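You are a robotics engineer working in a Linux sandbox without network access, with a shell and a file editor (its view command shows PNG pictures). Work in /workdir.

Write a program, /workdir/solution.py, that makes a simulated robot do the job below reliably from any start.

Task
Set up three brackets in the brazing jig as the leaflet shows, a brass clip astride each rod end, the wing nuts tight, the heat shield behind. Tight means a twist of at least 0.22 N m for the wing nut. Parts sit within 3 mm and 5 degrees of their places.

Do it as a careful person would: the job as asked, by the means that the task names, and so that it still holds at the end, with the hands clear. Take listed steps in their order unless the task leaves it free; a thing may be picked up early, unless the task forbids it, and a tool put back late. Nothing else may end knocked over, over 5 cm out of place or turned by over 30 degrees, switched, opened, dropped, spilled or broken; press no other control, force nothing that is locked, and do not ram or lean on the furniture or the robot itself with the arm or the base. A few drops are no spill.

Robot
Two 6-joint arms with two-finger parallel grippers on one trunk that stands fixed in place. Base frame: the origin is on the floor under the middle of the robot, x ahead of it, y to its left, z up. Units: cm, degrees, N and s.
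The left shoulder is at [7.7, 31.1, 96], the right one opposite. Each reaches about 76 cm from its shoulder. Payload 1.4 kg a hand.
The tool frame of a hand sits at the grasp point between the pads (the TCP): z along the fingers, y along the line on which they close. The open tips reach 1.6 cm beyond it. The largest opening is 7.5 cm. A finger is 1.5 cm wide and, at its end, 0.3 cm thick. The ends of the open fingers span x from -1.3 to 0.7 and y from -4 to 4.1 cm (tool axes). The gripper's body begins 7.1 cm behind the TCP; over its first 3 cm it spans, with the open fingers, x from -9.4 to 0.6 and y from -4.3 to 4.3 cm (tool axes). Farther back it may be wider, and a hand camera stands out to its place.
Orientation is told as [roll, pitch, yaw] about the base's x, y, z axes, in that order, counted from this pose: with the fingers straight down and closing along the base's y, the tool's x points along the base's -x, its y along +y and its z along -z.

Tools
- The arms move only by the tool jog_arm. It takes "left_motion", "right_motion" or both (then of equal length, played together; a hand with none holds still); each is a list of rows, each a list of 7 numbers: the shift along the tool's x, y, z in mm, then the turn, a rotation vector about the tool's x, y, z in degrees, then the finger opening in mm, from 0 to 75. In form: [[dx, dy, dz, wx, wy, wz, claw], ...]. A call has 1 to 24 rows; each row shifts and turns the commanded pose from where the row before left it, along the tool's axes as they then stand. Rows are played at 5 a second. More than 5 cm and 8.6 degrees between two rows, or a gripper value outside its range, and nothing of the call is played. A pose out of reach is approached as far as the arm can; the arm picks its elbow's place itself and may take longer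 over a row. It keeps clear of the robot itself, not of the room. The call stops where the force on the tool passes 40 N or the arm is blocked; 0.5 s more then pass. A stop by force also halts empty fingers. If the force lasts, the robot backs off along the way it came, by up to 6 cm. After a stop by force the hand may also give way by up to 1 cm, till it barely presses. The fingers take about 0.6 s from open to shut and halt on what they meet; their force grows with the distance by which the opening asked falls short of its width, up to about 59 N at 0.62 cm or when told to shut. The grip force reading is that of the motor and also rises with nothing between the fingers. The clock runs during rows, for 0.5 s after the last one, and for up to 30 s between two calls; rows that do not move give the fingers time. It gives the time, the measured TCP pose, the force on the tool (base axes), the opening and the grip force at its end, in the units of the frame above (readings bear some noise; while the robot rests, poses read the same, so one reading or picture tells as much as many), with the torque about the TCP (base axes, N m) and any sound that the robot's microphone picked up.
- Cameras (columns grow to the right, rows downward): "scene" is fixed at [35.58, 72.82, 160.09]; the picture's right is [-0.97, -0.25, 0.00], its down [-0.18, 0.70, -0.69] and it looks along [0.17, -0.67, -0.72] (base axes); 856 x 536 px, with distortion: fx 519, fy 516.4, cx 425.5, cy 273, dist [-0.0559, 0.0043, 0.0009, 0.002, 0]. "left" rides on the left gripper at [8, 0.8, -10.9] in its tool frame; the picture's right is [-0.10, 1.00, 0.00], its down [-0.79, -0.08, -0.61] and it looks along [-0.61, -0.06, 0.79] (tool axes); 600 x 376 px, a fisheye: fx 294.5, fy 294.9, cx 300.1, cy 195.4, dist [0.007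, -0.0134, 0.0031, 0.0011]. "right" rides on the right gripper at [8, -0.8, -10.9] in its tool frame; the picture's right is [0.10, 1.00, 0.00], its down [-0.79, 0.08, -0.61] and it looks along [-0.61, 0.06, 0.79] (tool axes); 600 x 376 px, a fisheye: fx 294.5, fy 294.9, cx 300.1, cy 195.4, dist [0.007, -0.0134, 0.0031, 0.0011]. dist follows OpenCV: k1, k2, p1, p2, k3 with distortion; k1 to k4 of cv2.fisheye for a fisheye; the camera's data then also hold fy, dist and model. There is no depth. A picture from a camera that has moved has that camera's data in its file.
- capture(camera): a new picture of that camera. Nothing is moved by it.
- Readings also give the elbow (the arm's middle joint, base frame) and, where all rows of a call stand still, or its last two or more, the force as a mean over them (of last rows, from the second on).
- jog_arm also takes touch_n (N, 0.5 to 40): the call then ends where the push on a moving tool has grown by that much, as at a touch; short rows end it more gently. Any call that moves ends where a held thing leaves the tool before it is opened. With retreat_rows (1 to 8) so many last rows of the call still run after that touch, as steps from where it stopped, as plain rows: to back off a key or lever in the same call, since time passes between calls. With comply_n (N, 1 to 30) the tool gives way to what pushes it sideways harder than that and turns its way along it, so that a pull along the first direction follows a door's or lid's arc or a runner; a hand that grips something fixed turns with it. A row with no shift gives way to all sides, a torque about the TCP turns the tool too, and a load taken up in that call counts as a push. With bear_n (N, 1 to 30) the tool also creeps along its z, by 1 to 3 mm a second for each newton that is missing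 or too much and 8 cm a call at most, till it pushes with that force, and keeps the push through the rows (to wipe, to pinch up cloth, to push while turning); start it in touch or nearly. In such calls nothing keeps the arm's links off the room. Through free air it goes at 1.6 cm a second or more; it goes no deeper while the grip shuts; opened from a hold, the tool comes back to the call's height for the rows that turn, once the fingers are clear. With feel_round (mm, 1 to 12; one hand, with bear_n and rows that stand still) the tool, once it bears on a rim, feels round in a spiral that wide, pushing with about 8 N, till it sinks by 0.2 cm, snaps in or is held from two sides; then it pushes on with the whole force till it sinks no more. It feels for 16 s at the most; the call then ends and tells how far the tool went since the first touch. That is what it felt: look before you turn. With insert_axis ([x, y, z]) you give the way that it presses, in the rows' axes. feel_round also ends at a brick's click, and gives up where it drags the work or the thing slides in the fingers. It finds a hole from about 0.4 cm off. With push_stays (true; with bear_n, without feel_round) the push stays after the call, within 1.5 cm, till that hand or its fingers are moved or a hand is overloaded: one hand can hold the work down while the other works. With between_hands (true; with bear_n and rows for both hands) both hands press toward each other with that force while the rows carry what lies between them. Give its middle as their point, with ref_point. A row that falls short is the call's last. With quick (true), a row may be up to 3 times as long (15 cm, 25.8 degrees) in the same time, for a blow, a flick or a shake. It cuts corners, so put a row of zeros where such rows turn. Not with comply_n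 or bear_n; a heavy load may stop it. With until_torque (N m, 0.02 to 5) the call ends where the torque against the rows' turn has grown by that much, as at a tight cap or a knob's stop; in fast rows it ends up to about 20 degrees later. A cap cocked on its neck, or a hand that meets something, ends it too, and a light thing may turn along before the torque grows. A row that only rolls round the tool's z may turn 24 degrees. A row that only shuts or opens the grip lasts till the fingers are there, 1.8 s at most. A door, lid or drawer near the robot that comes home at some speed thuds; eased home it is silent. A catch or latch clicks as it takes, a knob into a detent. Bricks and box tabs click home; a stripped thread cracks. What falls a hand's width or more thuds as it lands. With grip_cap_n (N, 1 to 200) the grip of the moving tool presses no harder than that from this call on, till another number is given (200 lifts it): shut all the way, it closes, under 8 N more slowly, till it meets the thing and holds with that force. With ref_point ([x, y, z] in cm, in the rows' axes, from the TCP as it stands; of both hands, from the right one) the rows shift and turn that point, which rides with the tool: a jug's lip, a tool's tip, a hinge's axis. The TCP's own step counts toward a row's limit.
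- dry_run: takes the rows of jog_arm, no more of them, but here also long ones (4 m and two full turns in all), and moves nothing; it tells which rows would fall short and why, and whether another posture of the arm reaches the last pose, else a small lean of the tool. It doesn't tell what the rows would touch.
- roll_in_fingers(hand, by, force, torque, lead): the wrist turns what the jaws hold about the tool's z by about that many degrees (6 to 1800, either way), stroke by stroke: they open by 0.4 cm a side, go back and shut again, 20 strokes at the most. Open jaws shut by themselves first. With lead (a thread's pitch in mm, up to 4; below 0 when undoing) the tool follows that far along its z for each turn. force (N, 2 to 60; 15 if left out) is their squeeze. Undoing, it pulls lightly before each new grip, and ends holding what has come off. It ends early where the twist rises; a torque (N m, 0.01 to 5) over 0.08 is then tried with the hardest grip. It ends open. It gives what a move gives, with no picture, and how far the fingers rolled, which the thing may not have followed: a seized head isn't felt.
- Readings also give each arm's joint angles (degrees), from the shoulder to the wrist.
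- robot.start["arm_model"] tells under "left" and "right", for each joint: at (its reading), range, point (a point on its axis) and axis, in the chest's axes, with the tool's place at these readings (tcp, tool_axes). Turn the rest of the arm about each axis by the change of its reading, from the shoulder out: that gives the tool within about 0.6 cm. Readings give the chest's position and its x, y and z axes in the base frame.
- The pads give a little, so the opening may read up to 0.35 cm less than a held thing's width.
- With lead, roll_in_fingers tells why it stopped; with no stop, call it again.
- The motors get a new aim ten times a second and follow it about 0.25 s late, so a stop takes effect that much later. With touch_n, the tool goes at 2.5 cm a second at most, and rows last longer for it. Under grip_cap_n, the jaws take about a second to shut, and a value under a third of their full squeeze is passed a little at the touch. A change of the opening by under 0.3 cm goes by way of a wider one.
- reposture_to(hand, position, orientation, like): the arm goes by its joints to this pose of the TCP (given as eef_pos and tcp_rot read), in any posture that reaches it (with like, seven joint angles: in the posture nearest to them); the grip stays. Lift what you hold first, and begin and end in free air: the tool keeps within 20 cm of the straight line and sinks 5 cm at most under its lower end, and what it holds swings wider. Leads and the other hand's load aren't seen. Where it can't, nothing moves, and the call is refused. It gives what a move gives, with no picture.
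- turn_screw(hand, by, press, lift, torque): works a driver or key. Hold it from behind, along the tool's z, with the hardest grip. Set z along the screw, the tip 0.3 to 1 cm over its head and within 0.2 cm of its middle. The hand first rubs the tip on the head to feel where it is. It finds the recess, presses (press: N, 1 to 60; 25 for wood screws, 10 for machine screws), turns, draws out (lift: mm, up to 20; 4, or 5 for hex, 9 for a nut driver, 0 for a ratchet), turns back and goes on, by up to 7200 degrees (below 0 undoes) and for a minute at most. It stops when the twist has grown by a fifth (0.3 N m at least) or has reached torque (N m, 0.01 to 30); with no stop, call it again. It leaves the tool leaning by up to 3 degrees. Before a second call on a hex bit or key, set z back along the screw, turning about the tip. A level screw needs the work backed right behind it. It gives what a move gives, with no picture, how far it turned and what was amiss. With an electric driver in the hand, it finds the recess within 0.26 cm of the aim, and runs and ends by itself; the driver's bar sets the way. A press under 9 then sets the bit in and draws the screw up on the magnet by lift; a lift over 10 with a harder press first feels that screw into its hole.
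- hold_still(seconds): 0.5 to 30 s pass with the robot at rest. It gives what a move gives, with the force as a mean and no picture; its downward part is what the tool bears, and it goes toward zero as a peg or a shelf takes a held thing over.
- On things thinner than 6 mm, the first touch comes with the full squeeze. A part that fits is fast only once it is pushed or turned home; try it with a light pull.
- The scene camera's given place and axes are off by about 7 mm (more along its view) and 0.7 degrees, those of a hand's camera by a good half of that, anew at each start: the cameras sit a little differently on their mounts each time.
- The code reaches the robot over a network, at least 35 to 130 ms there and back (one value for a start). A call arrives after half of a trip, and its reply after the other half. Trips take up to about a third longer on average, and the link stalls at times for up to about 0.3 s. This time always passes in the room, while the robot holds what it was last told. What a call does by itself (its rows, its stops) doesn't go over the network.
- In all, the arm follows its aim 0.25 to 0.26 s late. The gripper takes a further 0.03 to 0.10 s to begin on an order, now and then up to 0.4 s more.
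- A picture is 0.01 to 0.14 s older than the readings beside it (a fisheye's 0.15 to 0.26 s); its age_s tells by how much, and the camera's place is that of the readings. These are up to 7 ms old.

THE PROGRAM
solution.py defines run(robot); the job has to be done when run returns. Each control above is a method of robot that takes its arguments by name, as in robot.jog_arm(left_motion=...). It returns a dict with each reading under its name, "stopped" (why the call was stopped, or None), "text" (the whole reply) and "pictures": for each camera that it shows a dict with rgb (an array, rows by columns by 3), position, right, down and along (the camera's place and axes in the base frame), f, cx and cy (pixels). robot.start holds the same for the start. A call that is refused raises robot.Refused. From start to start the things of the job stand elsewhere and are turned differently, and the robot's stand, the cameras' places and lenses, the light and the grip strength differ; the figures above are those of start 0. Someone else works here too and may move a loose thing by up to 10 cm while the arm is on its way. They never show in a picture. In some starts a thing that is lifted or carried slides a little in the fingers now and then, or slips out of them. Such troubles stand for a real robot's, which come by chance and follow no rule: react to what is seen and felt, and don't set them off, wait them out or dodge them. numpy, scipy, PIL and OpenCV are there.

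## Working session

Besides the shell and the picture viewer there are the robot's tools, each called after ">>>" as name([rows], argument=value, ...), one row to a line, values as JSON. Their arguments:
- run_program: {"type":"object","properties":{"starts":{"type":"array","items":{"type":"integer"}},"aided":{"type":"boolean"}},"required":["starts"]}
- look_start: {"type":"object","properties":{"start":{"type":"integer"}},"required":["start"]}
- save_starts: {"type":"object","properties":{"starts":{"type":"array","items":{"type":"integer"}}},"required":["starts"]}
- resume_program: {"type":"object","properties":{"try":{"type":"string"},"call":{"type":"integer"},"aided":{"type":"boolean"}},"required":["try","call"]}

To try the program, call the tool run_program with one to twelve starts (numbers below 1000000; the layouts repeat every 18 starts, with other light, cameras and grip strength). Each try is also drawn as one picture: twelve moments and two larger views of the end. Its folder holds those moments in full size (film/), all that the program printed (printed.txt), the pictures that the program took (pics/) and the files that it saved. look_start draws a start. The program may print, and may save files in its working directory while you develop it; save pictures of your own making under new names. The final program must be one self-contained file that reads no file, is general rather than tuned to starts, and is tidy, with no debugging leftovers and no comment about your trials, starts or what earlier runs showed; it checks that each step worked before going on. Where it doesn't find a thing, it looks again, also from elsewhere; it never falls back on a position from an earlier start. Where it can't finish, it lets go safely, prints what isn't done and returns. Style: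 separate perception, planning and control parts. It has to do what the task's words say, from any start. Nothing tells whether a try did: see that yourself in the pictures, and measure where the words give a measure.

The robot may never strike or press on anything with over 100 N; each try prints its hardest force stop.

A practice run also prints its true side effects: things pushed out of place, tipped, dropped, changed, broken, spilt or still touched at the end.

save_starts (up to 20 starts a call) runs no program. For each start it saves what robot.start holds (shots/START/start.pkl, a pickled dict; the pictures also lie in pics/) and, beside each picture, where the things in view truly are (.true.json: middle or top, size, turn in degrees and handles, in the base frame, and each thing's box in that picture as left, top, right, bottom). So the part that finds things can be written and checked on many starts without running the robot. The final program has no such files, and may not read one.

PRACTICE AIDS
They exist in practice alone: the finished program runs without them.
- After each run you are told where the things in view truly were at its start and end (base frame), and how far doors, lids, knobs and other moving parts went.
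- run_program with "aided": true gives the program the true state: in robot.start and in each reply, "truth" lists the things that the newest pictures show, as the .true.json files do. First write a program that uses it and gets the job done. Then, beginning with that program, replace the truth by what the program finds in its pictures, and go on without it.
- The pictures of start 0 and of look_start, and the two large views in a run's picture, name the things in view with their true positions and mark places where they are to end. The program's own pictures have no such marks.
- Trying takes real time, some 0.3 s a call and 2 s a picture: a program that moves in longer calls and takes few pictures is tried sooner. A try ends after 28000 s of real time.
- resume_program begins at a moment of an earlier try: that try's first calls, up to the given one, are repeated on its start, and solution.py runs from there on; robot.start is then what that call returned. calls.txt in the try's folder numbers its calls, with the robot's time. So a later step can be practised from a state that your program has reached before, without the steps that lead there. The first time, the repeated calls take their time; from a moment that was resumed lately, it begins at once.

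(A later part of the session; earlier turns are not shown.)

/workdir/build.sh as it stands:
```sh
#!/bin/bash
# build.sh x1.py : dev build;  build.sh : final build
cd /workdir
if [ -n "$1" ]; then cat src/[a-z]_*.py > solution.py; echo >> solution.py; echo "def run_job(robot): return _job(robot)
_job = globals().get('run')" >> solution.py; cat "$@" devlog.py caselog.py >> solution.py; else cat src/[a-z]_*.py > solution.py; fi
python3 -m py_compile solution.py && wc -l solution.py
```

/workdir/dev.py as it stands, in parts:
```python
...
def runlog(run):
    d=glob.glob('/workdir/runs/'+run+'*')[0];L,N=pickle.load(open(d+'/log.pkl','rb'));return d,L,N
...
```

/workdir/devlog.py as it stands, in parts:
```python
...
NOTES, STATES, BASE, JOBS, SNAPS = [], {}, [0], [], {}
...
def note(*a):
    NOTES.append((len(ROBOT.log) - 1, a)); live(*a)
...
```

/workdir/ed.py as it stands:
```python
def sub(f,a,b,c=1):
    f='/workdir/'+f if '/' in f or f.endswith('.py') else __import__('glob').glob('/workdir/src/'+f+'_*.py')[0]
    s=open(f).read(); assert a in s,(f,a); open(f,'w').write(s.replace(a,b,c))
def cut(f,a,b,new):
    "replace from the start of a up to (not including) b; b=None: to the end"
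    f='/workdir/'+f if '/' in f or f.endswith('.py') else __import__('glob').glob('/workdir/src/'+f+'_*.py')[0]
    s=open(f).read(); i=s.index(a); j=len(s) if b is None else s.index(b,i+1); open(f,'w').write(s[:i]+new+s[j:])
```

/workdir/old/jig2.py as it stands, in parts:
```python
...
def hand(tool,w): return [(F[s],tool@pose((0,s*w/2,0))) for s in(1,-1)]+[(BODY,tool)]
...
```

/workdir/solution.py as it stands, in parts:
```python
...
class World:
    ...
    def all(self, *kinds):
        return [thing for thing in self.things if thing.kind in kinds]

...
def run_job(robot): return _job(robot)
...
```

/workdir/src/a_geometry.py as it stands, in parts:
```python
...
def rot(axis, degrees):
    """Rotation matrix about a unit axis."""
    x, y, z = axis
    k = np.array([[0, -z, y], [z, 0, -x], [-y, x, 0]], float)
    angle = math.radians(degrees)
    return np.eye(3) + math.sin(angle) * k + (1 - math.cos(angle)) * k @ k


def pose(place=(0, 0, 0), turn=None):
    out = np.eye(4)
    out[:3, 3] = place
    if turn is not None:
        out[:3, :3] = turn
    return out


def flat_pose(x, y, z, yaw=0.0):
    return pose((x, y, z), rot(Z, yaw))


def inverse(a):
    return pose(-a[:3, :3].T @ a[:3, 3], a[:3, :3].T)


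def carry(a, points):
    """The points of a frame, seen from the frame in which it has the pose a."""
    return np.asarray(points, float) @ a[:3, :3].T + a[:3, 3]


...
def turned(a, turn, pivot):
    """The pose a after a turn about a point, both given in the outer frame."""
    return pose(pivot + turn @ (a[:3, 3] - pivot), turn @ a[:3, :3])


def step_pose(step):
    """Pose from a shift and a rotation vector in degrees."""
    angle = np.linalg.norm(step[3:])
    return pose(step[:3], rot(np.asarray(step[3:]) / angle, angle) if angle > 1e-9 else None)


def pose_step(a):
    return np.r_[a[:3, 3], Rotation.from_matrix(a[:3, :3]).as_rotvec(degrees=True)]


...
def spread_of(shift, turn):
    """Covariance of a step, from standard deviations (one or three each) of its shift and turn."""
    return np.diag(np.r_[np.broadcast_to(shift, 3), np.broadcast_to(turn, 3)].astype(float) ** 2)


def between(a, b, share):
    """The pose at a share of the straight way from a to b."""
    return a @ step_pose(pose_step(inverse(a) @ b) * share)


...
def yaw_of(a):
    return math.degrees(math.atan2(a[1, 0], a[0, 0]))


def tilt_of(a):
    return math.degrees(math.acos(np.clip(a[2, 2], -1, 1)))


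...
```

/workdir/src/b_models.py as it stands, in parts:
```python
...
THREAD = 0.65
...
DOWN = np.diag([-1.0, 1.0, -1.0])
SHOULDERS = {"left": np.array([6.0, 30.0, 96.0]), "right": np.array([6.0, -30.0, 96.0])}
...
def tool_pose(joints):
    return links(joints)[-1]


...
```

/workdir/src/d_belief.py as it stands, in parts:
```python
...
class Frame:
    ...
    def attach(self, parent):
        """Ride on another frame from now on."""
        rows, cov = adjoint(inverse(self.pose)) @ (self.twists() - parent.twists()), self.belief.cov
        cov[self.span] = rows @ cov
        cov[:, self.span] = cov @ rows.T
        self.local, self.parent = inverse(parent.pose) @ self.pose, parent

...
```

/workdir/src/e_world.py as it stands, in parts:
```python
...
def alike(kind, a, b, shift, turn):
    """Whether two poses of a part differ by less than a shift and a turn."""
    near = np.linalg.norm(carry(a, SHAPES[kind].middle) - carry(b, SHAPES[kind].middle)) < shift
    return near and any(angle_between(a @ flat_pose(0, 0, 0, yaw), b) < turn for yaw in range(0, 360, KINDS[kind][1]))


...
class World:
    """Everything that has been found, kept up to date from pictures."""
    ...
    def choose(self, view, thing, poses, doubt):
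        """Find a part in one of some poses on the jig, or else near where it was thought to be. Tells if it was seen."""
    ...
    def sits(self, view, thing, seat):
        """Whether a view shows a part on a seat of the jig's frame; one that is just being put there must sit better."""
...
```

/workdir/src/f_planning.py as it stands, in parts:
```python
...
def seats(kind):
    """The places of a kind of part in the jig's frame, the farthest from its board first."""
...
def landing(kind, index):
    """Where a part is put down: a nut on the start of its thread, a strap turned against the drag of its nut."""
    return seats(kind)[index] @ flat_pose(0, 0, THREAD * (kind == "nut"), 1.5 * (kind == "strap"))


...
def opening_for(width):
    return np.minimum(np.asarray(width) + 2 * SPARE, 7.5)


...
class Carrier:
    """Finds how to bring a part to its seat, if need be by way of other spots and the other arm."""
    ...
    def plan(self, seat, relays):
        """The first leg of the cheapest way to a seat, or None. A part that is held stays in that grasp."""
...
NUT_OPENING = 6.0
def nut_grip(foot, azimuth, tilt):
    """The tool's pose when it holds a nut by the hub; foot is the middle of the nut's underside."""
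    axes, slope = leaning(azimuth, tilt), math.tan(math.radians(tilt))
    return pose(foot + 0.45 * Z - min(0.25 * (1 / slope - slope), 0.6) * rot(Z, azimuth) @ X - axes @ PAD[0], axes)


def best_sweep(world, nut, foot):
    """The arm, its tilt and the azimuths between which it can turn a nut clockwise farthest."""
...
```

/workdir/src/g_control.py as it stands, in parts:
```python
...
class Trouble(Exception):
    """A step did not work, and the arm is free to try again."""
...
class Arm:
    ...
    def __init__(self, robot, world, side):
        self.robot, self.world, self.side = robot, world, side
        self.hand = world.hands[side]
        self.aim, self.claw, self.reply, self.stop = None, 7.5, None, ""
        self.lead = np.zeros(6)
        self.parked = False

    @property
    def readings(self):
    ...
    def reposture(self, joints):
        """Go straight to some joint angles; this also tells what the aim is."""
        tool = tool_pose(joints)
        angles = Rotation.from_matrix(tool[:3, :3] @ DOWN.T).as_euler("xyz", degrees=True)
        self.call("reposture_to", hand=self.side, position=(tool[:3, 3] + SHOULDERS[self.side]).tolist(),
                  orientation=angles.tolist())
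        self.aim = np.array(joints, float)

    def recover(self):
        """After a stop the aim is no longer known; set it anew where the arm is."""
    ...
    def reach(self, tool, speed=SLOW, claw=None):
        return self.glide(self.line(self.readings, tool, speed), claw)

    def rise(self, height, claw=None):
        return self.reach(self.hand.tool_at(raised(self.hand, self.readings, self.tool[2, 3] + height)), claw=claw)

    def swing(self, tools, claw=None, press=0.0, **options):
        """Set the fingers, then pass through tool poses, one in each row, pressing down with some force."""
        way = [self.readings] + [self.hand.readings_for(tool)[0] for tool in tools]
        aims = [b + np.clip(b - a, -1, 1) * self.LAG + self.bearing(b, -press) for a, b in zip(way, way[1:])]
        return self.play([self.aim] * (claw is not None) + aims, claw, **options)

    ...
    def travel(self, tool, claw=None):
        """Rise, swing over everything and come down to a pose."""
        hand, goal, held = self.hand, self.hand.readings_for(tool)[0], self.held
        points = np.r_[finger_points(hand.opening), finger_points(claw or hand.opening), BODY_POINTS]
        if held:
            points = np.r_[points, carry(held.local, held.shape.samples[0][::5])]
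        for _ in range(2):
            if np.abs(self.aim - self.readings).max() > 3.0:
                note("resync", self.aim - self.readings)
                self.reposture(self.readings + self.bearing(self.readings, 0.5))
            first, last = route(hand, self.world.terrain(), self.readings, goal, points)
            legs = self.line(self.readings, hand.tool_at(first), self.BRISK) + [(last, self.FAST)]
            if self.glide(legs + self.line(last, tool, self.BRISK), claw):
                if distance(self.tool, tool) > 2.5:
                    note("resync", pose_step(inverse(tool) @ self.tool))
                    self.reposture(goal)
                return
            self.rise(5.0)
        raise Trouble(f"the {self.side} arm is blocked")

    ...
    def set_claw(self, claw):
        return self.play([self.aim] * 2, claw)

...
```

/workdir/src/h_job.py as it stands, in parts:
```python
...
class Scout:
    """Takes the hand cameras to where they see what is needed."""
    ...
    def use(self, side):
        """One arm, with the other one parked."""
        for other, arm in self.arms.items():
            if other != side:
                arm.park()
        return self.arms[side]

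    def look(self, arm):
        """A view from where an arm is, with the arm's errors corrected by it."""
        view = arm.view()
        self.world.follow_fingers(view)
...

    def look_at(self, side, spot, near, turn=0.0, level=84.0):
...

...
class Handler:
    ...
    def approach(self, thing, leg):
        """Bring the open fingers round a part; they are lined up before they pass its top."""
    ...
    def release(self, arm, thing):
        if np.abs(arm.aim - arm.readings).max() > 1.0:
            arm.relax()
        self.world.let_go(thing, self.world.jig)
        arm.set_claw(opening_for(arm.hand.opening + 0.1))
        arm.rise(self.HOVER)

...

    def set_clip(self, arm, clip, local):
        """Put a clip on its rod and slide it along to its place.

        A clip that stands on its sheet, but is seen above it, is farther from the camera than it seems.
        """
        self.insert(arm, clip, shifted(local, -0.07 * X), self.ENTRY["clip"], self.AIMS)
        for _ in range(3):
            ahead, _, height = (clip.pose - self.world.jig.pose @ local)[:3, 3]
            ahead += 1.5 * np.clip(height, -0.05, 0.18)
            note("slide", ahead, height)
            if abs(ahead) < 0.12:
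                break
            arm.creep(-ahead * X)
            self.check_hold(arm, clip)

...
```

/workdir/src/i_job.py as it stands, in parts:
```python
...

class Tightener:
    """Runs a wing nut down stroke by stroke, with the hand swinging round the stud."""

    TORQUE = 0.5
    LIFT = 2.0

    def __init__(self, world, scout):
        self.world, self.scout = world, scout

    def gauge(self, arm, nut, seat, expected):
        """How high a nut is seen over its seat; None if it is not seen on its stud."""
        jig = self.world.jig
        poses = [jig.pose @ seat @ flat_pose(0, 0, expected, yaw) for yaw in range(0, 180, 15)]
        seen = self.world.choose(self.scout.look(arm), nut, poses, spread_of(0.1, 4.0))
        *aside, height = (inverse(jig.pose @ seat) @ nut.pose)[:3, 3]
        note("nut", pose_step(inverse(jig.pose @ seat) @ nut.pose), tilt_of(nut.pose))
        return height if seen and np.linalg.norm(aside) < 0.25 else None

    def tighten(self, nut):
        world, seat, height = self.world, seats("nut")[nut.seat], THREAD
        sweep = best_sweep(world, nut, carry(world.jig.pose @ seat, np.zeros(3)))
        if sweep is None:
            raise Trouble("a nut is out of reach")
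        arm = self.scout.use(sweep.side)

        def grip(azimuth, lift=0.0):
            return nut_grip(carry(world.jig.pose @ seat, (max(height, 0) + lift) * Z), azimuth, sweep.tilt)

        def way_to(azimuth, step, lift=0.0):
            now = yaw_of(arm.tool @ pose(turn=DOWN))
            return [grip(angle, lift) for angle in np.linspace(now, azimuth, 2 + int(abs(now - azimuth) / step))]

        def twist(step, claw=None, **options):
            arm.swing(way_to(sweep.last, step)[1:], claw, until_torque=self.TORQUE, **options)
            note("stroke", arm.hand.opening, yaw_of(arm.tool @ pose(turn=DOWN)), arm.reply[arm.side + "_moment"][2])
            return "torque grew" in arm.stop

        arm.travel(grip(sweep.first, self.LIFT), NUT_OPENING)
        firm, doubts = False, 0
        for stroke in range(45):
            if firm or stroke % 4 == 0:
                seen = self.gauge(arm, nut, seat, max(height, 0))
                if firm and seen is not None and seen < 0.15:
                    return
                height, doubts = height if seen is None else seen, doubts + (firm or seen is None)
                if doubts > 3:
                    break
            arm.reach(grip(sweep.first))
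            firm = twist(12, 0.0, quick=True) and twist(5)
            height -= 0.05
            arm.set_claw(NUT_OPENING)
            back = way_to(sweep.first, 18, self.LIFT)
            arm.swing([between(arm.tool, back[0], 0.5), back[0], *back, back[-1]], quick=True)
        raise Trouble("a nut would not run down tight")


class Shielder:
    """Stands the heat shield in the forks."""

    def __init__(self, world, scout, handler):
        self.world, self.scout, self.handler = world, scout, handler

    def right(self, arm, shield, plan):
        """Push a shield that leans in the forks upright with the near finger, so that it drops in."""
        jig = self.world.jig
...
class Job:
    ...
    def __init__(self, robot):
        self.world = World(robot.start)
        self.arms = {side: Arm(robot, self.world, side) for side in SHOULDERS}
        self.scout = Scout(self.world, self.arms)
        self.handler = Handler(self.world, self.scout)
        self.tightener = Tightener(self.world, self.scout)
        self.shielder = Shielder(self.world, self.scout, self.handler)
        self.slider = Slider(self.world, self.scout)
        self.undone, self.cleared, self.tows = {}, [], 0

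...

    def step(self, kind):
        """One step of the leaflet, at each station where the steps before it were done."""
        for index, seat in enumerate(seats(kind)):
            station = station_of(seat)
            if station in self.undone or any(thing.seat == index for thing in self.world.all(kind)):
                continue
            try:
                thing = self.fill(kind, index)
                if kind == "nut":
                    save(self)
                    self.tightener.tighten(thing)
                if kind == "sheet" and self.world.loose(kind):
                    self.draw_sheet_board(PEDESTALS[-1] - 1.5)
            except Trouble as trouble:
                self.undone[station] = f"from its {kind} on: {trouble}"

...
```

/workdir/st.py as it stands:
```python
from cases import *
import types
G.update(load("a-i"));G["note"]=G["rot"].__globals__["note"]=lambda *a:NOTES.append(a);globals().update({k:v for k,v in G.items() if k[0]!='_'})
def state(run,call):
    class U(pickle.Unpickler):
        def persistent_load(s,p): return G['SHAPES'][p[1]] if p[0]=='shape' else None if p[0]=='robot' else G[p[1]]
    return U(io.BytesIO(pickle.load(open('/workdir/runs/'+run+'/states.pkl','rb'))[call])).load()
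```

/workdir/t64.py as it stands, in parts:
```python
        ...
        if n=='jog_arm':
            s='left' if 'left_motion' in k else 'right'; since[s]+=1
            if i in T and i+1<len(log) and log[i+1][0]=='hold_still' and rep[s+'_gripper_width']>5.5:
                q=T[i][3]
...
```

```bash
cd /workdir; cat > e.py <<'E'
from ed import *
cut('i','class Tightener:','class Shielder:','''class Tightener:
    """Turns one wing nut stroke by stroke, with the hand swinging round the stud."""

    TORQUE = 0.5
    LIFT = 2.0

    def __init__(self, world, scout, nut):
        self.world, self.scout, self.nut = world, scout, nut
        self.seat, self.height = seats("nut")[nut.seat], THREAD
        self.sweep = best_sweep(world, nut, carry(world.jig.pose @ self.seat, np.zeros(3)))
        if self.sweep is None:
            raise Trouble("a nut is out of reach")
        self.arm, self.slips = scout.arms[self.sweep.side], 0

    def gauge(self):
        """See how high the nut is over its seat. Tells if it was seen on its stud."""
        jig, nut = self.world.jig, self.nut
        poses = [jig.pose @ self.seat @ flat_pose(0, 0, max(self.height, 0), yaw) for yaw in range(0, 180, 15)]
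        seen = self.world.choose(self.scout.look(self.arm), nut, poses, spread_of(0.1, 4.0))
        *aside, height = (inverse(jig.pose @ self.seat) @ nut.pose)[:3, 3]
        note("nut", pose_step(inverse(jig.pose @ self.seat) @ nut.pose), tilt_of(nut.pose))
        seen = seen and np.linalg.norm(aside) < 0.25
        if seen:
            self.height = height
        return seen

    def grip(self, azimuth, lift=0.0):
        foot = carry(self.world.jig.pose @ self.seat, (max(self.height, 0.1) + lift) * Z)
        return nut_grip(foot, azimuth, self.sweep.tilt)

    def way_to(self, azimuth, step, lift=0.0):
        now = yaw_of(self.arm.tool @ pose(turn=DOWN))
        return [self.grip(angle, lift) for angle in np.linspace(now, azimuth, 2 + int(abs(now - azimuth) / step))]

    def twist(self, azimuth, step, torque, claw=None, **options):
        """Swing to an azimuth. Tells if the nut stopped the hand."""
        arm = self.arm
        arm.swing(self.way_to(azimuth, step)[1:], claw, until_torque=torque, **options)
        note("stroke", arm.hand.opening, yaw_of(arm.tool @ pose(turn=DOWN)), arm.reply[arm.side + "_moment"][2])
        return "torque grew" in arm.stop

    def stroke(self, first, last, torque):
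        """Grip, swing, let go and come back. Tells if the nut held out against the torque twice.

        Where the fingers have slid off the wings, they meet them at another angle the next time.
        """
        arm = self.arm
        arm.resync(8)
        arm.reach(self.grip(first + self.slips % 3 * (last - first) / 4))
        firm = self.twist(last, 12, torque, 0.0, quick=True) and self.twist(last, 5, torque)
        slipped = arm.hand.opening < 0.2
        self.slips = self.slips + 1 if slipped else 0
        self.height += 0.0004 * (last - first)
        arm.set_claw(NUT_OPENING)
        back = self.way_to(first, 18, self.LIFT)
        arm.swing([between(arm.tool, back[0], 0.5), back[0], *back, back[-1]], quick=True)
        return firm and not slipped

    def tighten(self):
        sweep, firm, doubts = self.sweep, False, 0
        self.scout.use(sweep.side).travel(self.grip(sweep.first, self.LIFT), NUT_OPENING)
        for count in range(45):
            if firm or count % 4 == 0:
                seen = self.gauge()
                if firm and seen and self.height < 0.15:
                    return
                doubts += firm or not seen
                if doubts > 3:
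                    break
            firm = self.stroke(sweep.first, sweep.last, self.TORQUE)
        raise Trouble("a nut would not run down tight")

    def slacken(self):
        """Back the nut off till it no longer clamps its strap."""
        sweep = self.sweep
        self.scout.use(sweep.side).travel(self.grip(sweep.last, self.LIFT), NUT_OPENING)
        for _ in range(8):
            self.stroke(sweep.last, sweep.first, 3 * self.TORQUE)
            if self.gauge() and self.height > 0.06:
                return
        raise Trouble("a nut would not come loose")


''')
sub('i','''        self.tightener = Tightener(self.world, self.scout)
''','')
sub('i','''                    self.tightener.tighten(thing)
''','''                    self.fasten(thing)
''')
sub('i','''    def step(self, kind):''','''    def is_askew(self, strap, side):
        """Whether a look from above shows a strap turned on its seat."""
        seat, view = seats("strap")[strap.seat], self.scout.look_at(side, strap.centre, 15)
        if view:
            self.world.sits(view, strap, seat)
        return not alike("strap", strap.pose, self.world.jig.pose @ seat, 1.0, 3.8)

    def fasten(self, nut):
        """Tighten a nut. If that has dragged its strap round, back it off, turn the strap back and tighten it again."""
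        tightener = Tightener(self.world, self.scout, nut)
        tightener.tighten()
        for _ in range(3):
            strap = next((strap for strap in self.world.all("strap") if strap.seat == nut.seat), None)
            if strap is None or not self.is_askew(strap, tightener.sweep.side):
                return
            try:
                tightener.slacken()
                self.handler.turn_strap(strap, landing("strap", strap.seat))
            except Trouble as trouble:
                note("trouble", str(trouble))
                strap.failures += 1
            tightener.tighten()

    def step(self, kind):''')
sub('h','''    def set_clip(self''','''    def turn_strap(self, strap, place):
        """Turn a strap about its stud to a place of the jig's frame."""
        world = self.world
        leg = Carrier(world, strap).plan(world.jig.pose @ place, False)
        if leg is None:
            raise Trouble("a strap is out of reach")
        arm = self.approach(strap, leg)
        arm.set_claw(leg.grasp.width - self.SQUEEZE)
        start, angle = arm.tool, (yaw_of(world.jig.pose @ place @ inverse(strap.pose)) + 90) % 180 - 90
        arm.swing([turned(start, rot(Z, share * angle), strap.centre) for share in (0.3, 0.6, 1, 1, 1)])
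        note("turned", angle, yaw_of(arm.tool @ inverse(start)), leg.grasp.width, arm.hand.opening)
        arm.set_claw(leg.opening)
        arm.rise(self.HOVER)
        world.sits(self.scout.look(arm), strap, place)

    def set_clip(self''')
sub('h','''        arm.set_claw(opening_for(arm.hand.opening + 0.1))
''','''        arm.set_claw(opening_for(arm.hand.opening + (0.7 if thing.kind == "sheet" else 0.1)))
''')
sub('g','''        self.parked = False

    @property''','''        self.parked, self.moves = False, 0

    @property''')
sub('g','''        self.aim = np.array(joints, float)

''','''        self.aim, self.moves = np.array(joints, float), 0

    def resync(self, moves):
        """Each move adds a small error to the aim; after so many moves, give the aim anew."""
        if self.moves >= moves:
            self.reposture(self.aim)

''')
sub('g','''        self.parked = False
        aims = np.clip''','''        self.parked, self.moves = False, self.moves + 1
        aims = np.clip''')
sub('g','''                    self.reposture(goal)
                return''','''                    self.reposture(goal)
                self.resync(25)
                return''')
E
python3 e.py; cat xa.py devlog.py caselog.py; grep -n "def yaw_of" -A5 src/a_geometry.py; grep -n "^def note\|^def save\|note = \|JOBS" src/*.py; head -40 src/a_geometry.py
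```

```text
def main(robot): run_job(robot)


import pickle, time, traceback, os
LIVE = '/workdir/live/%d_%d' % (time.time() % 100000, os.getpid()); T0 = time.time()
def live(*a):
    try:
        with open(LIVE + '.txt', 'a') as f: print(len(ROBOT.log) - 1, '%.0f/%.0f' % (next((l[2]['clock'] for l in ROBOT.log[::-1] if 'clock' in l[2]), 0), time.time() - T0), *a, file=f)
    except OSError: pass
np.set_printoptions(precision=2, suppress=True, linewidth=200)
class Logged:
    def __init__(s, robot):
        s._r, s.start, s.Refused = robot, robot.start, robot.Refused
        s.log = [('start', {}, s.thin(robot.start))]
    def thin(s, r):
        r = dict(r)
        if r.get('pictures'): r['pictures'] = {k: {a: b for a, b in v.items() if a != 'rgb'} for k, v in r['pictures'].items()}
        return r
    def __getattr__(s, n):
        def f(**k):
            if len(s.log) > globals().get('MAXCALLS', 1e9): raise SystemError('enough')
            if os.path.exists('/workdir/live/STOP') or os.path.exists(LIVE + '.stop'): raise SystemError('stop')
            snap(s)
            r = getattr(s._r, n)(**k); s.log.append((n, k, s.thin(r)))
            if r.get('stopped'): live('STOP', r['stopped'])
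            return r
        return f
NOTES, STATES, BASE, JOBS, SNAPS = [], {}, [0], [], {}
_init = Job.__init__
def _remember(self, robot): _init(self, robot); JOBS.append(self)
Job.__init__ = _remember
def snap(s):
    if JOBS and s.log[-1][0] == 'capture':
        W = JOBS[-1].world; h = W.hands[s.log[-1][1]['camera']]
        SNAPS[len(s.log) - 1] = (h.side, h.camera.pose, h.tool.pose, h.opening, [(t.kind, t.pose) for t in W.things])
def note(*a):
    NOTES.append((len(ROBOT.log) - 1, a)); live(*a)
def _ids(robot):
    ids = {id(v): ('shape', k) for k, v in SHAPES.items()}; ids[id(robot)] = ('robot', 0)
    ids.update({id(v): ('class', k) for k, v in globals().items() if isinstance(v, type) and k[0].isupper() and k != 'Rotation'})
    return ids
def dumps(J):
    import io, copyreg
    f = io.BytesIO(); ids = _ids(J.arms['left'].robot)
    class P(pickle.Pickler):
        def persistent_id(s, o): return ids.get(id(o))
    for a in J.arms.values(): a.reply = a.reply and {k: v for k, v in a.reply.items() if k != 'pictures'}
    P(f).dump(J); return f.getvalue()
def save(J):
    if 'ROBOT' in globals(): STATES[BASE[0] + len(ROBOT.log) - 1] = dumps(J); note('saved', BASE[0] + len(ROBOT.log) - 1)
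def restore(robot, run, call):
    import io, glob
    class U(pickle.Unpickler):
        def persistent_load(s, p): return SHAPES[p[1]] if p[0] == 'shape' else robot if p[0] == 'robot' else globals()[p[1]]
    BASE[0] = call
    JOBS.append(U(io.BytesIO(pickle.load(open(glob.glob('/workdir/runs/' + run + '/states.pkl')[0], 'rb'))[call])).load())
    return JOBS[-1]
def truth(name, near):
    T = [t for l in ROBOT.log[-1:] for t in l[2].get('truth', []) if name in t['name']]
    T = min(T, key=lambda t: np.linalg.norm(np.array(t['centre']) - near), default=None)
    return T and np.array([*T['centre'], T['yaw'], T['tilt']], float)
def run(robot):
    global ROBOT
    ROBOT = Logged(robot); t = time.time(); c = time.process_time()
    live('begin', os.getcwd(), robot.start['left_eef_pos'])
    try: main(ROBOT)
    except SystemError: pass
    except Exception: traceback.print_exc(limit=-4)
    snap(ROBOT); pickle.dump(SNAPS, open('snaps.pkl', 'wb'))
    pickle.dump((ROBOT.log, NOTES), open('log.pkl', 'wb')); pickle.dump(STATES, open('states.pkl', 'wb'))
    print('real %.0f cpu %.0f calls %d' % (time.time() - t, time.process_time() - c, len(ROBOT.log)))

CASES, _depth = [], [0]
def _record(name):
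    inner = getattr(World, name)
    def outer(self, view, *args):
        if not _depth[0]:
            import io, zlib
            f = io.BytesIO(); ids = {id(v): ('shape', k) for k, v in SHAPES.items()}
            ids.update({id(v): ('class', k) for k, v in globals().items() if isinstance(v, type) and k[0].isupper() and k != 'Rotation'})
            class P(pickle.Pickler):
                def persistent_id(s, o): return ids.get(id(o))
            P(f).dump((self, args))
            with open('cases.bin', 'ab') as out: pickle.dump((len(ROBOT.log) - 1, name, getattr(args[0], 'kind', args[0]) if args else '', zlib.compress(f.getvalue(), 1)), out)
        _depth[0] += 1
        try: return inner(self, view, *args)
        finally: _depth[0] -= 1
    setattr(World, name, outer)
for _n in ('follow_widely', 'follow_held', 'reconsider', 'sits', 'choose', 'discover', 'follow_parts'):
    if hasattr(World, _n): _record(_n)
95:def yaw_of(a):
96-    return math.degrees(math.atan2(a[1, 0], a[0, 0]))
97-
98-
99-def tilt_of(a):
100-    return math.degrees(math.acos(np.clip(a[2, 2], -1, 1)))
src/i_job.py:160:        save(JOBS[-1])
src/i_job.py:171:        save(JOBS[-1])
import collections
import contextlib
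import copy
import functools
import itertools
import math

import cv2
import numpy as np
from scipy.optimize import linprog
from scipy.spatial import ConvexHull
from scipy.spatial.transform import Rotation

# =============================================================================
# Geometry (cm and degrees; a pose is a 4 x 4 matrix)
# =============================================================================

X, Y, Z = np.eye(3)


def rot(axis, degrees):
    """Rotation matrix about a unit axis."""
    x, y, z = axis
    k = np.array([[0, -z, y], [z, 0, -x], [-y, x, 0]], float)
    angle = math.radians(degrees)
    return np.eye(3) + math.sin(angle) * k + (1 - math.cos(angle)) * k @ k


def pose(place=(0, 0, 0), turn=None):
    out = np.eye(4)
    out[:3, 3] = place
    if turn is not None:
        out[:3, :3] = turn
    return out


def flat_pose(x, y, z, yaw=0.0):
    return pose((x, y, z), rot(Z, yaw))
```

```bash
cd /workdir; cat > e.py <<'E'
from ed import *
sub('g','''        if self.moves >= moves:
            self.reposture(self.aim)
''','''        if self.moves >= moves:
            with contextlib.suppress(Trouble):
                self.reposture(self.aim)
''')
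sub('i','''            if strap is None or not self.is_askew(strap, tightener.sweep.side):
                return
            try:
                tightener.slacken()
                self.handler.turn_strap(strap, landing("strap", strap.seat))
            except Trouble as trouble:
                note("trouble", str(trouble))
                strap.failures += 1
''','''            if strap is None:
                raise Trouble("the strap under it is no longer seen")
            if not self.is_askew(strap, tightener.sweep.side):
                return
            with contextlib.suppress(Trouble):
                tightener.slacken()
                self.handler.turn_strap(strap, landing("strap", strap.seat))
''')
E
python3 e.py; cat > xd.py <<'E'
_tighten = Tightener.tighten
def _forced(self):
    _tighten(self)
    job = JOBS[-1]
    if self.nut.seat == FORCE[0]:
        FORCE[0] = -1
        strap = next(s for s in job.world.all('strap') if s.seat == self.nut.seat)
        note('forced', self.nut.seat)
        try:
            self.slacken(); job.handler.turn_strap(strap, seats('strap')[strap.seat] @ flat_pose(0, 0, 0, -5.5))
        except Trouble as t: note('trouble forced', str(t))
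        _tighten(self)
Tightener.tighten = _forced
_init_t = Trouble.__init__
def _noted(self, *a): _init_t(self, *a); note('raised', *a)
Trouble.__init__ = _noted
FORCE = [0]
def main(robot):
    FORCE[0] = int(abs(robot.start['left_eef_pos'][0]) * 100) % 5
    run_job(robot)
E
tail -qn1 runs/043*/printed.txt; (timeout 200 python3 t63.py 16 &  timeout 200 python3 t56.py 0,5,10,15 -4; wait)
```

```text
real 3041 cpu 825 calls 635
real 3634 cpu 242 calls 1345
real 3462 cpu 236 calls 1263
real 3776 cpu 322 calls 1354
real 3031 cpu 178 calls 1114
real 3760 cpu 370 calls 1374
real 3394 cpu 205 calls 1286
real 3207 cpu 176 calls 1186
real 3617 cpu 323 calls 1342
real 4053 cpu 263 calls 1601
real 3743 cpu 231 calls 1385
real 3328 cpu 218 calls 1223
16 | -5 | None | grip 40 | grip 30 | None | no tow | 14s
16 | -2.5 | None | grip 40 | grip 30 | None | no tow | 11s
16 | 0 | None | grip 40 | grip 30 | None | no tow | 13s
0 -4.0 [62. -4.] sheet: l20r[-8] l13 l10 | rod: r14 r7 r8 | clip: l15r l15r l9 l9 l9 l9 | strap: r10 r7 r6 | nut: r14l(l105) r7(r80) r8(r105) | shield -6 None 48s
5 -4.0 [62. -5.] sheet: l19r[-7] l11 l10 | rod: r10 r7 r7 | clip: l15r l15r l9 l9 l9 l9 | strap: r8 r6 r13r | nut: r14l(l105) r7(r85) r7(r110) | shield -7 ('left', (8, 44, 56)) 33s
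10 -4.0 [60. -6.] sheet: l16r[-10] l11 l9 | rod: r8 r7 r7 | clip: r12 l15r l9 l9 l9 l9 | strap: l6 r6 r6 | nut: r14l(l105) r7(r105) r7(r115) | shield -8 ('left', (6, 44, 56)) 24s
15 -4.0 [ 60. -11.] sheet: l14r[-6] l11 l8 | rod: r7 r7 r8 | clip: r9 r9 r9 l9 l9 l9 | strap: r7 r6 r13r | nut: r7(l85) r7(r105) r7(r115) | shield -8 ('left', (6, 40, 52)) 24s
```

```bash
cd /workdir; sed -n '/^class Joints/,$p' src/d_belief.py; cat cases.py
```

```text
class Joints(Frame):
    """The tool as the joint readings give it; its errors are the offsets of those readings."""

    def __init__(self, belief, base):
        super().__init__(belief, base, None, np.diag([0.5, 0.7, 0.7, 3.5, 3.5, 3.5]) ** 2)
        self.offsets = np.zeros(6)
        self.move_to(np.zeros(6))

    def move_to(self, readings):
        self.readings = readings
        self.local = tool_pose(readings + self.offsets)

    def correct(self, step):
        self.offsets = self.offsets + step
        self.move_to(self.readings)

    def own_twists(self):
        return adjoint(self.parent.pose) @ joint_twists(self.readings + self.offsets)


class Thing(Frame):
    """A part or a fixture."""

    def __init__(self, belief, parent, kind, local, spread):
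        super().__init__(belief, parent, local, spread)
        self.kind, self.shape = kind, SHAPES[kind]
        self.seat, self.merits, self.failures, self.revised = None, [], 0, False

    @property
    def centre(self):
        return carry(self.pose, self.shape.middle)

    @property
    def merit(self):
        """How well the pictures have borne it out."""
        return float(np.mean(self.merits[-3:])) if self.merits else 1.0

    @property
    def body(self):
        return self.shape, self.pose


class Hand:
    """What is believed of one arm: where its tool and camera truly are at given readings."""

    PLAY = spread_of(0.08, 0.22)
    BEND = spread_of(0.3, 0.7)
    UPRIGHT = solve_joints(pose((42.0, 0.0, -6.0), DOWN))[0]

    def __init__(self, belief, floor, side, start):
        self.side = side
        self.base = Frame(belief, floor, pose(SHOULDERS[side]), spread_of((1.5, 1.5, 1.0), (0.4, 0.4, 0.8)))
        self.joints = Joints(belief, self.base)
        self.tool = Frame(belief, self.joints, np.eye(4), self.PLAY)
        # With the fingers straight down, the place of the tool is read to within some millimetres.
        self.joints.move_to(self.UPRIGHT)
        self.joints.pin(self.joints.pose, spread_of(0.35, 1000.0), floor)
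        self.take(start)
        mount = inverse(self.tool.pose) @ Picture(start["pictures"][side]).told
        self.camera = Frame(belief, self.tool, mount, spread_of(0.45, 0.45))

    def take(self, reply):
        """Take the readings of a reply. The play of the joints changes as they move."""
        turn = Rotation.from_euler("xyz", reply[self.side + "_tcp_rot"], degrees=True).as_matrix() @ DOWN
        readings = solve_joints(pose(reply[self.side + "_eef_pos"] - SHOULDERS[self.side], turn))[0]
        moved = np.linalg.norm(readings - self.joints.readings)
        keep = math.exp(-moved / 15.0 - min(moved, 0.5) / 10.0)
        self.tool.local = step_pose(keep * pose_step(self.tool.local))
        self.tool.loosen((1 - keep ** 2) * self.PLAY, keep=keep)
        self.joints.move_to(readings)
        self.opening = reply[self.side + "_gripper_width"]

    def tool_at(self, readings):
        return self.base.pose @ tool_pose(readings + self.joints.offsets) @ self.tool.local

    def readings_for(self, tools):
        """The readings at which the tool truly has a pose (or many), and the room left to the arm's limits.

        The controller holds the readings to those limits, and the arm's own stops hold the true joints.
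        """
        joints, slack = solve_joints(inverse(self.base.pose) @ tools @ inverse(self.tool.local))
        readings = joints - self.joints.offsets
        true_room = room_to_limits(*solve_joints(pose(-SHOULDERS[self.side]) @ tools), 2.0)
        return readings, np.minimum(room_to_limits(readings, slack), true_room)
from dev import *
import io,zlib,functools
G=load('a-f');G['note']=lambda *a:NOTES.append(a);NOTES=[];globals().update({k:v for k,v in G.items() if k[0]!='_'})
@functools.cache
def rundata(run):
    d,L,N=runlog(run);caps=[i for i,l in enumerate(L) if l[0]=='capture']
    fs=sorted(glob.glob(d+'/pics/*.png'),key=lambda x:int(x.split('/')[-1].split('_')[0]));fs=fs[len(fs)-len(caps):]
    if glob.glob(d+'/cases.pkl'): return L,dict(zip(caps,fs)),pickle.load(open(d+'/cases.pkl','rb'))
    f,C=open(d+'/cases.bin','rb'),[]
    while f.peek(1): C.append(pickle.load(f))
    return L,dict(zip(caps,fs)),C
class U(pickle.Unpickler):
    def persistent_load(s,p): return SHAPES[p[1]] if p[0]=='shape' else G[p[1]]
def cases(run,names=None,kinds=None,calls=None):
    L,F,C=rundata(run)
    for i,name,kind,blob in C:
        if (names and name not in names) or (kinds and kind not in kinds) or (calls and i not in calls): continue
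        W,args=U(io.BytesIO(zlib.decompress(blob))).load();side=L[i][1]['camera']
        view=View(dict(L[i][2]['pictures'][side],rgb=cv2.imread(F[i])[...,::-1].copy()),W.hands[side])
        NOTES.clear();yield i,name,W,view,args
def zoom(view,W,centre,bodies,half=40,size=240,txt='',without=()):
    px=view.pixels(np.array(centre))[0];O=[Outline(view.picture,view.camera.pose,bodies,W.screens(view,centre,3,without))] if bodies else []
    im=draw(view.picture,O,size/2/half,(px[0]-half,px[1]-half,px[0]+half,px[1]+half));im=cv2.resize(im,(size,size));cv2.putText(im,txt,(3,14),0,.45,(0,255,255),1);return im
```

```bash
cd /workdir; cat > t69.py <<'E'
from st import *
import traceback
class Fake:
    Refused=KeyError
    def __init__(s,job,rep):
        s.P={k:tool_pose(a.aim) for k,a in job.arms.items()};s.w={k:7.5 for k in s.P};s.rep=rep;s.n=0;s.job=job
    def out(s,stop=None):
        s.n+=1;r=dict(s.rep,stopped=stop,text='')
        for k,P in s.P.items():
            r[k+'_eef_pos']=P[:3,3]+SHOULDERS[k];r[k+'_tcp_rot']=Rotation.from_matrix(P[:3,:3]@DOWN.T).as_euler('xyz',degrees=True);r[k+'_gripper_width']=s.w[k]
        return r
    def jog_arm(s,**k):
        side='left' if 'left_motion' in k else 'right'
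        for row in k[side+'_motion']:
            assert np.linalg.norm(row[:3])<(150 if k.get('quick') else 50) and np.linalg.norm(row[3:6])<(25.8 if k.get('quick') else 8.6)
            s.P[side]=s.P[side]@step_pose(np.array(row[:6])/(10,10,10,1,1,1));s.w[side]=max(row[6]/10,1.5)
        return s.out('the torque grew' if k.get('until_torque')==0.5 else None)
    def reposture_to(s,hand,position,orientation):
        s.P[hand]=pose(np.array(position)-SHOULDERS[hand],Rotation.from_euler('xyz',orientation,degrees=True).as_matrix()@DOWN);return s.out()
    def hold_still(s,seconds): return s.out()
for run,sv in(('043_start231',935),('043_start231',1142),('043_start217',None)):
    d,L,N=runlog(run)
    if sv is None: sv=[a[1] for c,a in N if a[0]=='saved'][-4]
    job=state(run,sv);W=job.world;W.failed_tools=[];R=Fake(job,next(l[2] for l in L[sv::-1] if l[0]=='hold_still'))
    for a in job.arms.values(): a.robot=R;a.moves=30
    Scout.look=lambda s,a:True
    H=iter([0,.03,.08,.08,0]*9)
    def choose(s,v,t,poses,doubt):
        if t.kind=='nut': t.attach(s.jig);t.local=seats('nut')[t.seat]@flat_pose(0,0,next(H),40)
        return True
    World.choose=choose;World.reconsider=lambda *a:True
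    for nut in [n for n in W.all('nut') if n.seat is not None]:
        st=next(s for s in W.all('strap') if s.seat==nut.seat);st.local=st.local@flat_pose(0,0,0,-6);NOTES.clear();t0=time.time();R.n=0
        try: job.fasten(nut)
        except Exception: traceback.print_exc()
        print(run,nut.seat,R.n,[a for a in NOTES if a[0] in('turned',)],'%.0fs'%(time.time()-t0))
E
python3 t69.py; ./build.sh xd.py
```

```text
043_start231 0 96 [('turned', 5.813301315564416, 5.813301315564309, 6.38, 5.9799999999999995), ('turned', 5.813301315564416, 5.813301315564241, 6.38, 5.9799999999999995), ('turned', 5.813301315564416, 5.813301315564252, 6.38, 5.9799999999999995)] 3s
043_start231 0 99 [('turned', 5.826130053619096, 5.826130053618866, 6.38, 5.9799999999999995), ('turned', 5.826130053619096, 5.826130053618854, 6.38, 5.9799999999999995), ('turned', 5.826130053619096, 5.826130053618854, 6.38, 5.9799999999999995)] 3s
043_start231 1 100 [('turned', 5.338325437351273, 5.33832543735143, 6.38, 5.9799999999999995), ('turned', 5.338325437351273, 5.338325437351416, 6.38, 5.9799999999999995), ('turned', 5.338325437351273, 5.338325437351374, 6.38, 5.9799999999999995)] 4s
043_start217 0 99 [('turned', 8.713825046147363, 8.713825046147527, 6.38, 5.9799999999999995), ('turned', 8.713825046147363, 8.713825046147564, 6.38, 5.9799999999999995), ('turned', 8.713825046147363, 8.713825046147564, 6.38, 5.9799999999999995)] 4s
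043_start217 1 95 [('turned', 10.017855329181756, 10.01785532918203, 6.38, 5.9799999999999995), ('turned', 10.017855329181756, 10.017855329182028, 6.38, 5.9799999999999995), ('turned', 10.017855329181756, 10.017855329182046, 6.38, 5.9799999999999995)] 3s
043_start217 2 103 [('turned', 6.3035492788635, 6.303549278863604, 6.38, 5.9799999999999995), ('turned', 6.3035492788635, 6.303549278863633, 6.38, 5.9799999999999995), ('turned', 6.3035492788635, 6.303549278863632, 6.38, 5.9799999999999995)] 3s
3082 solution.py
```

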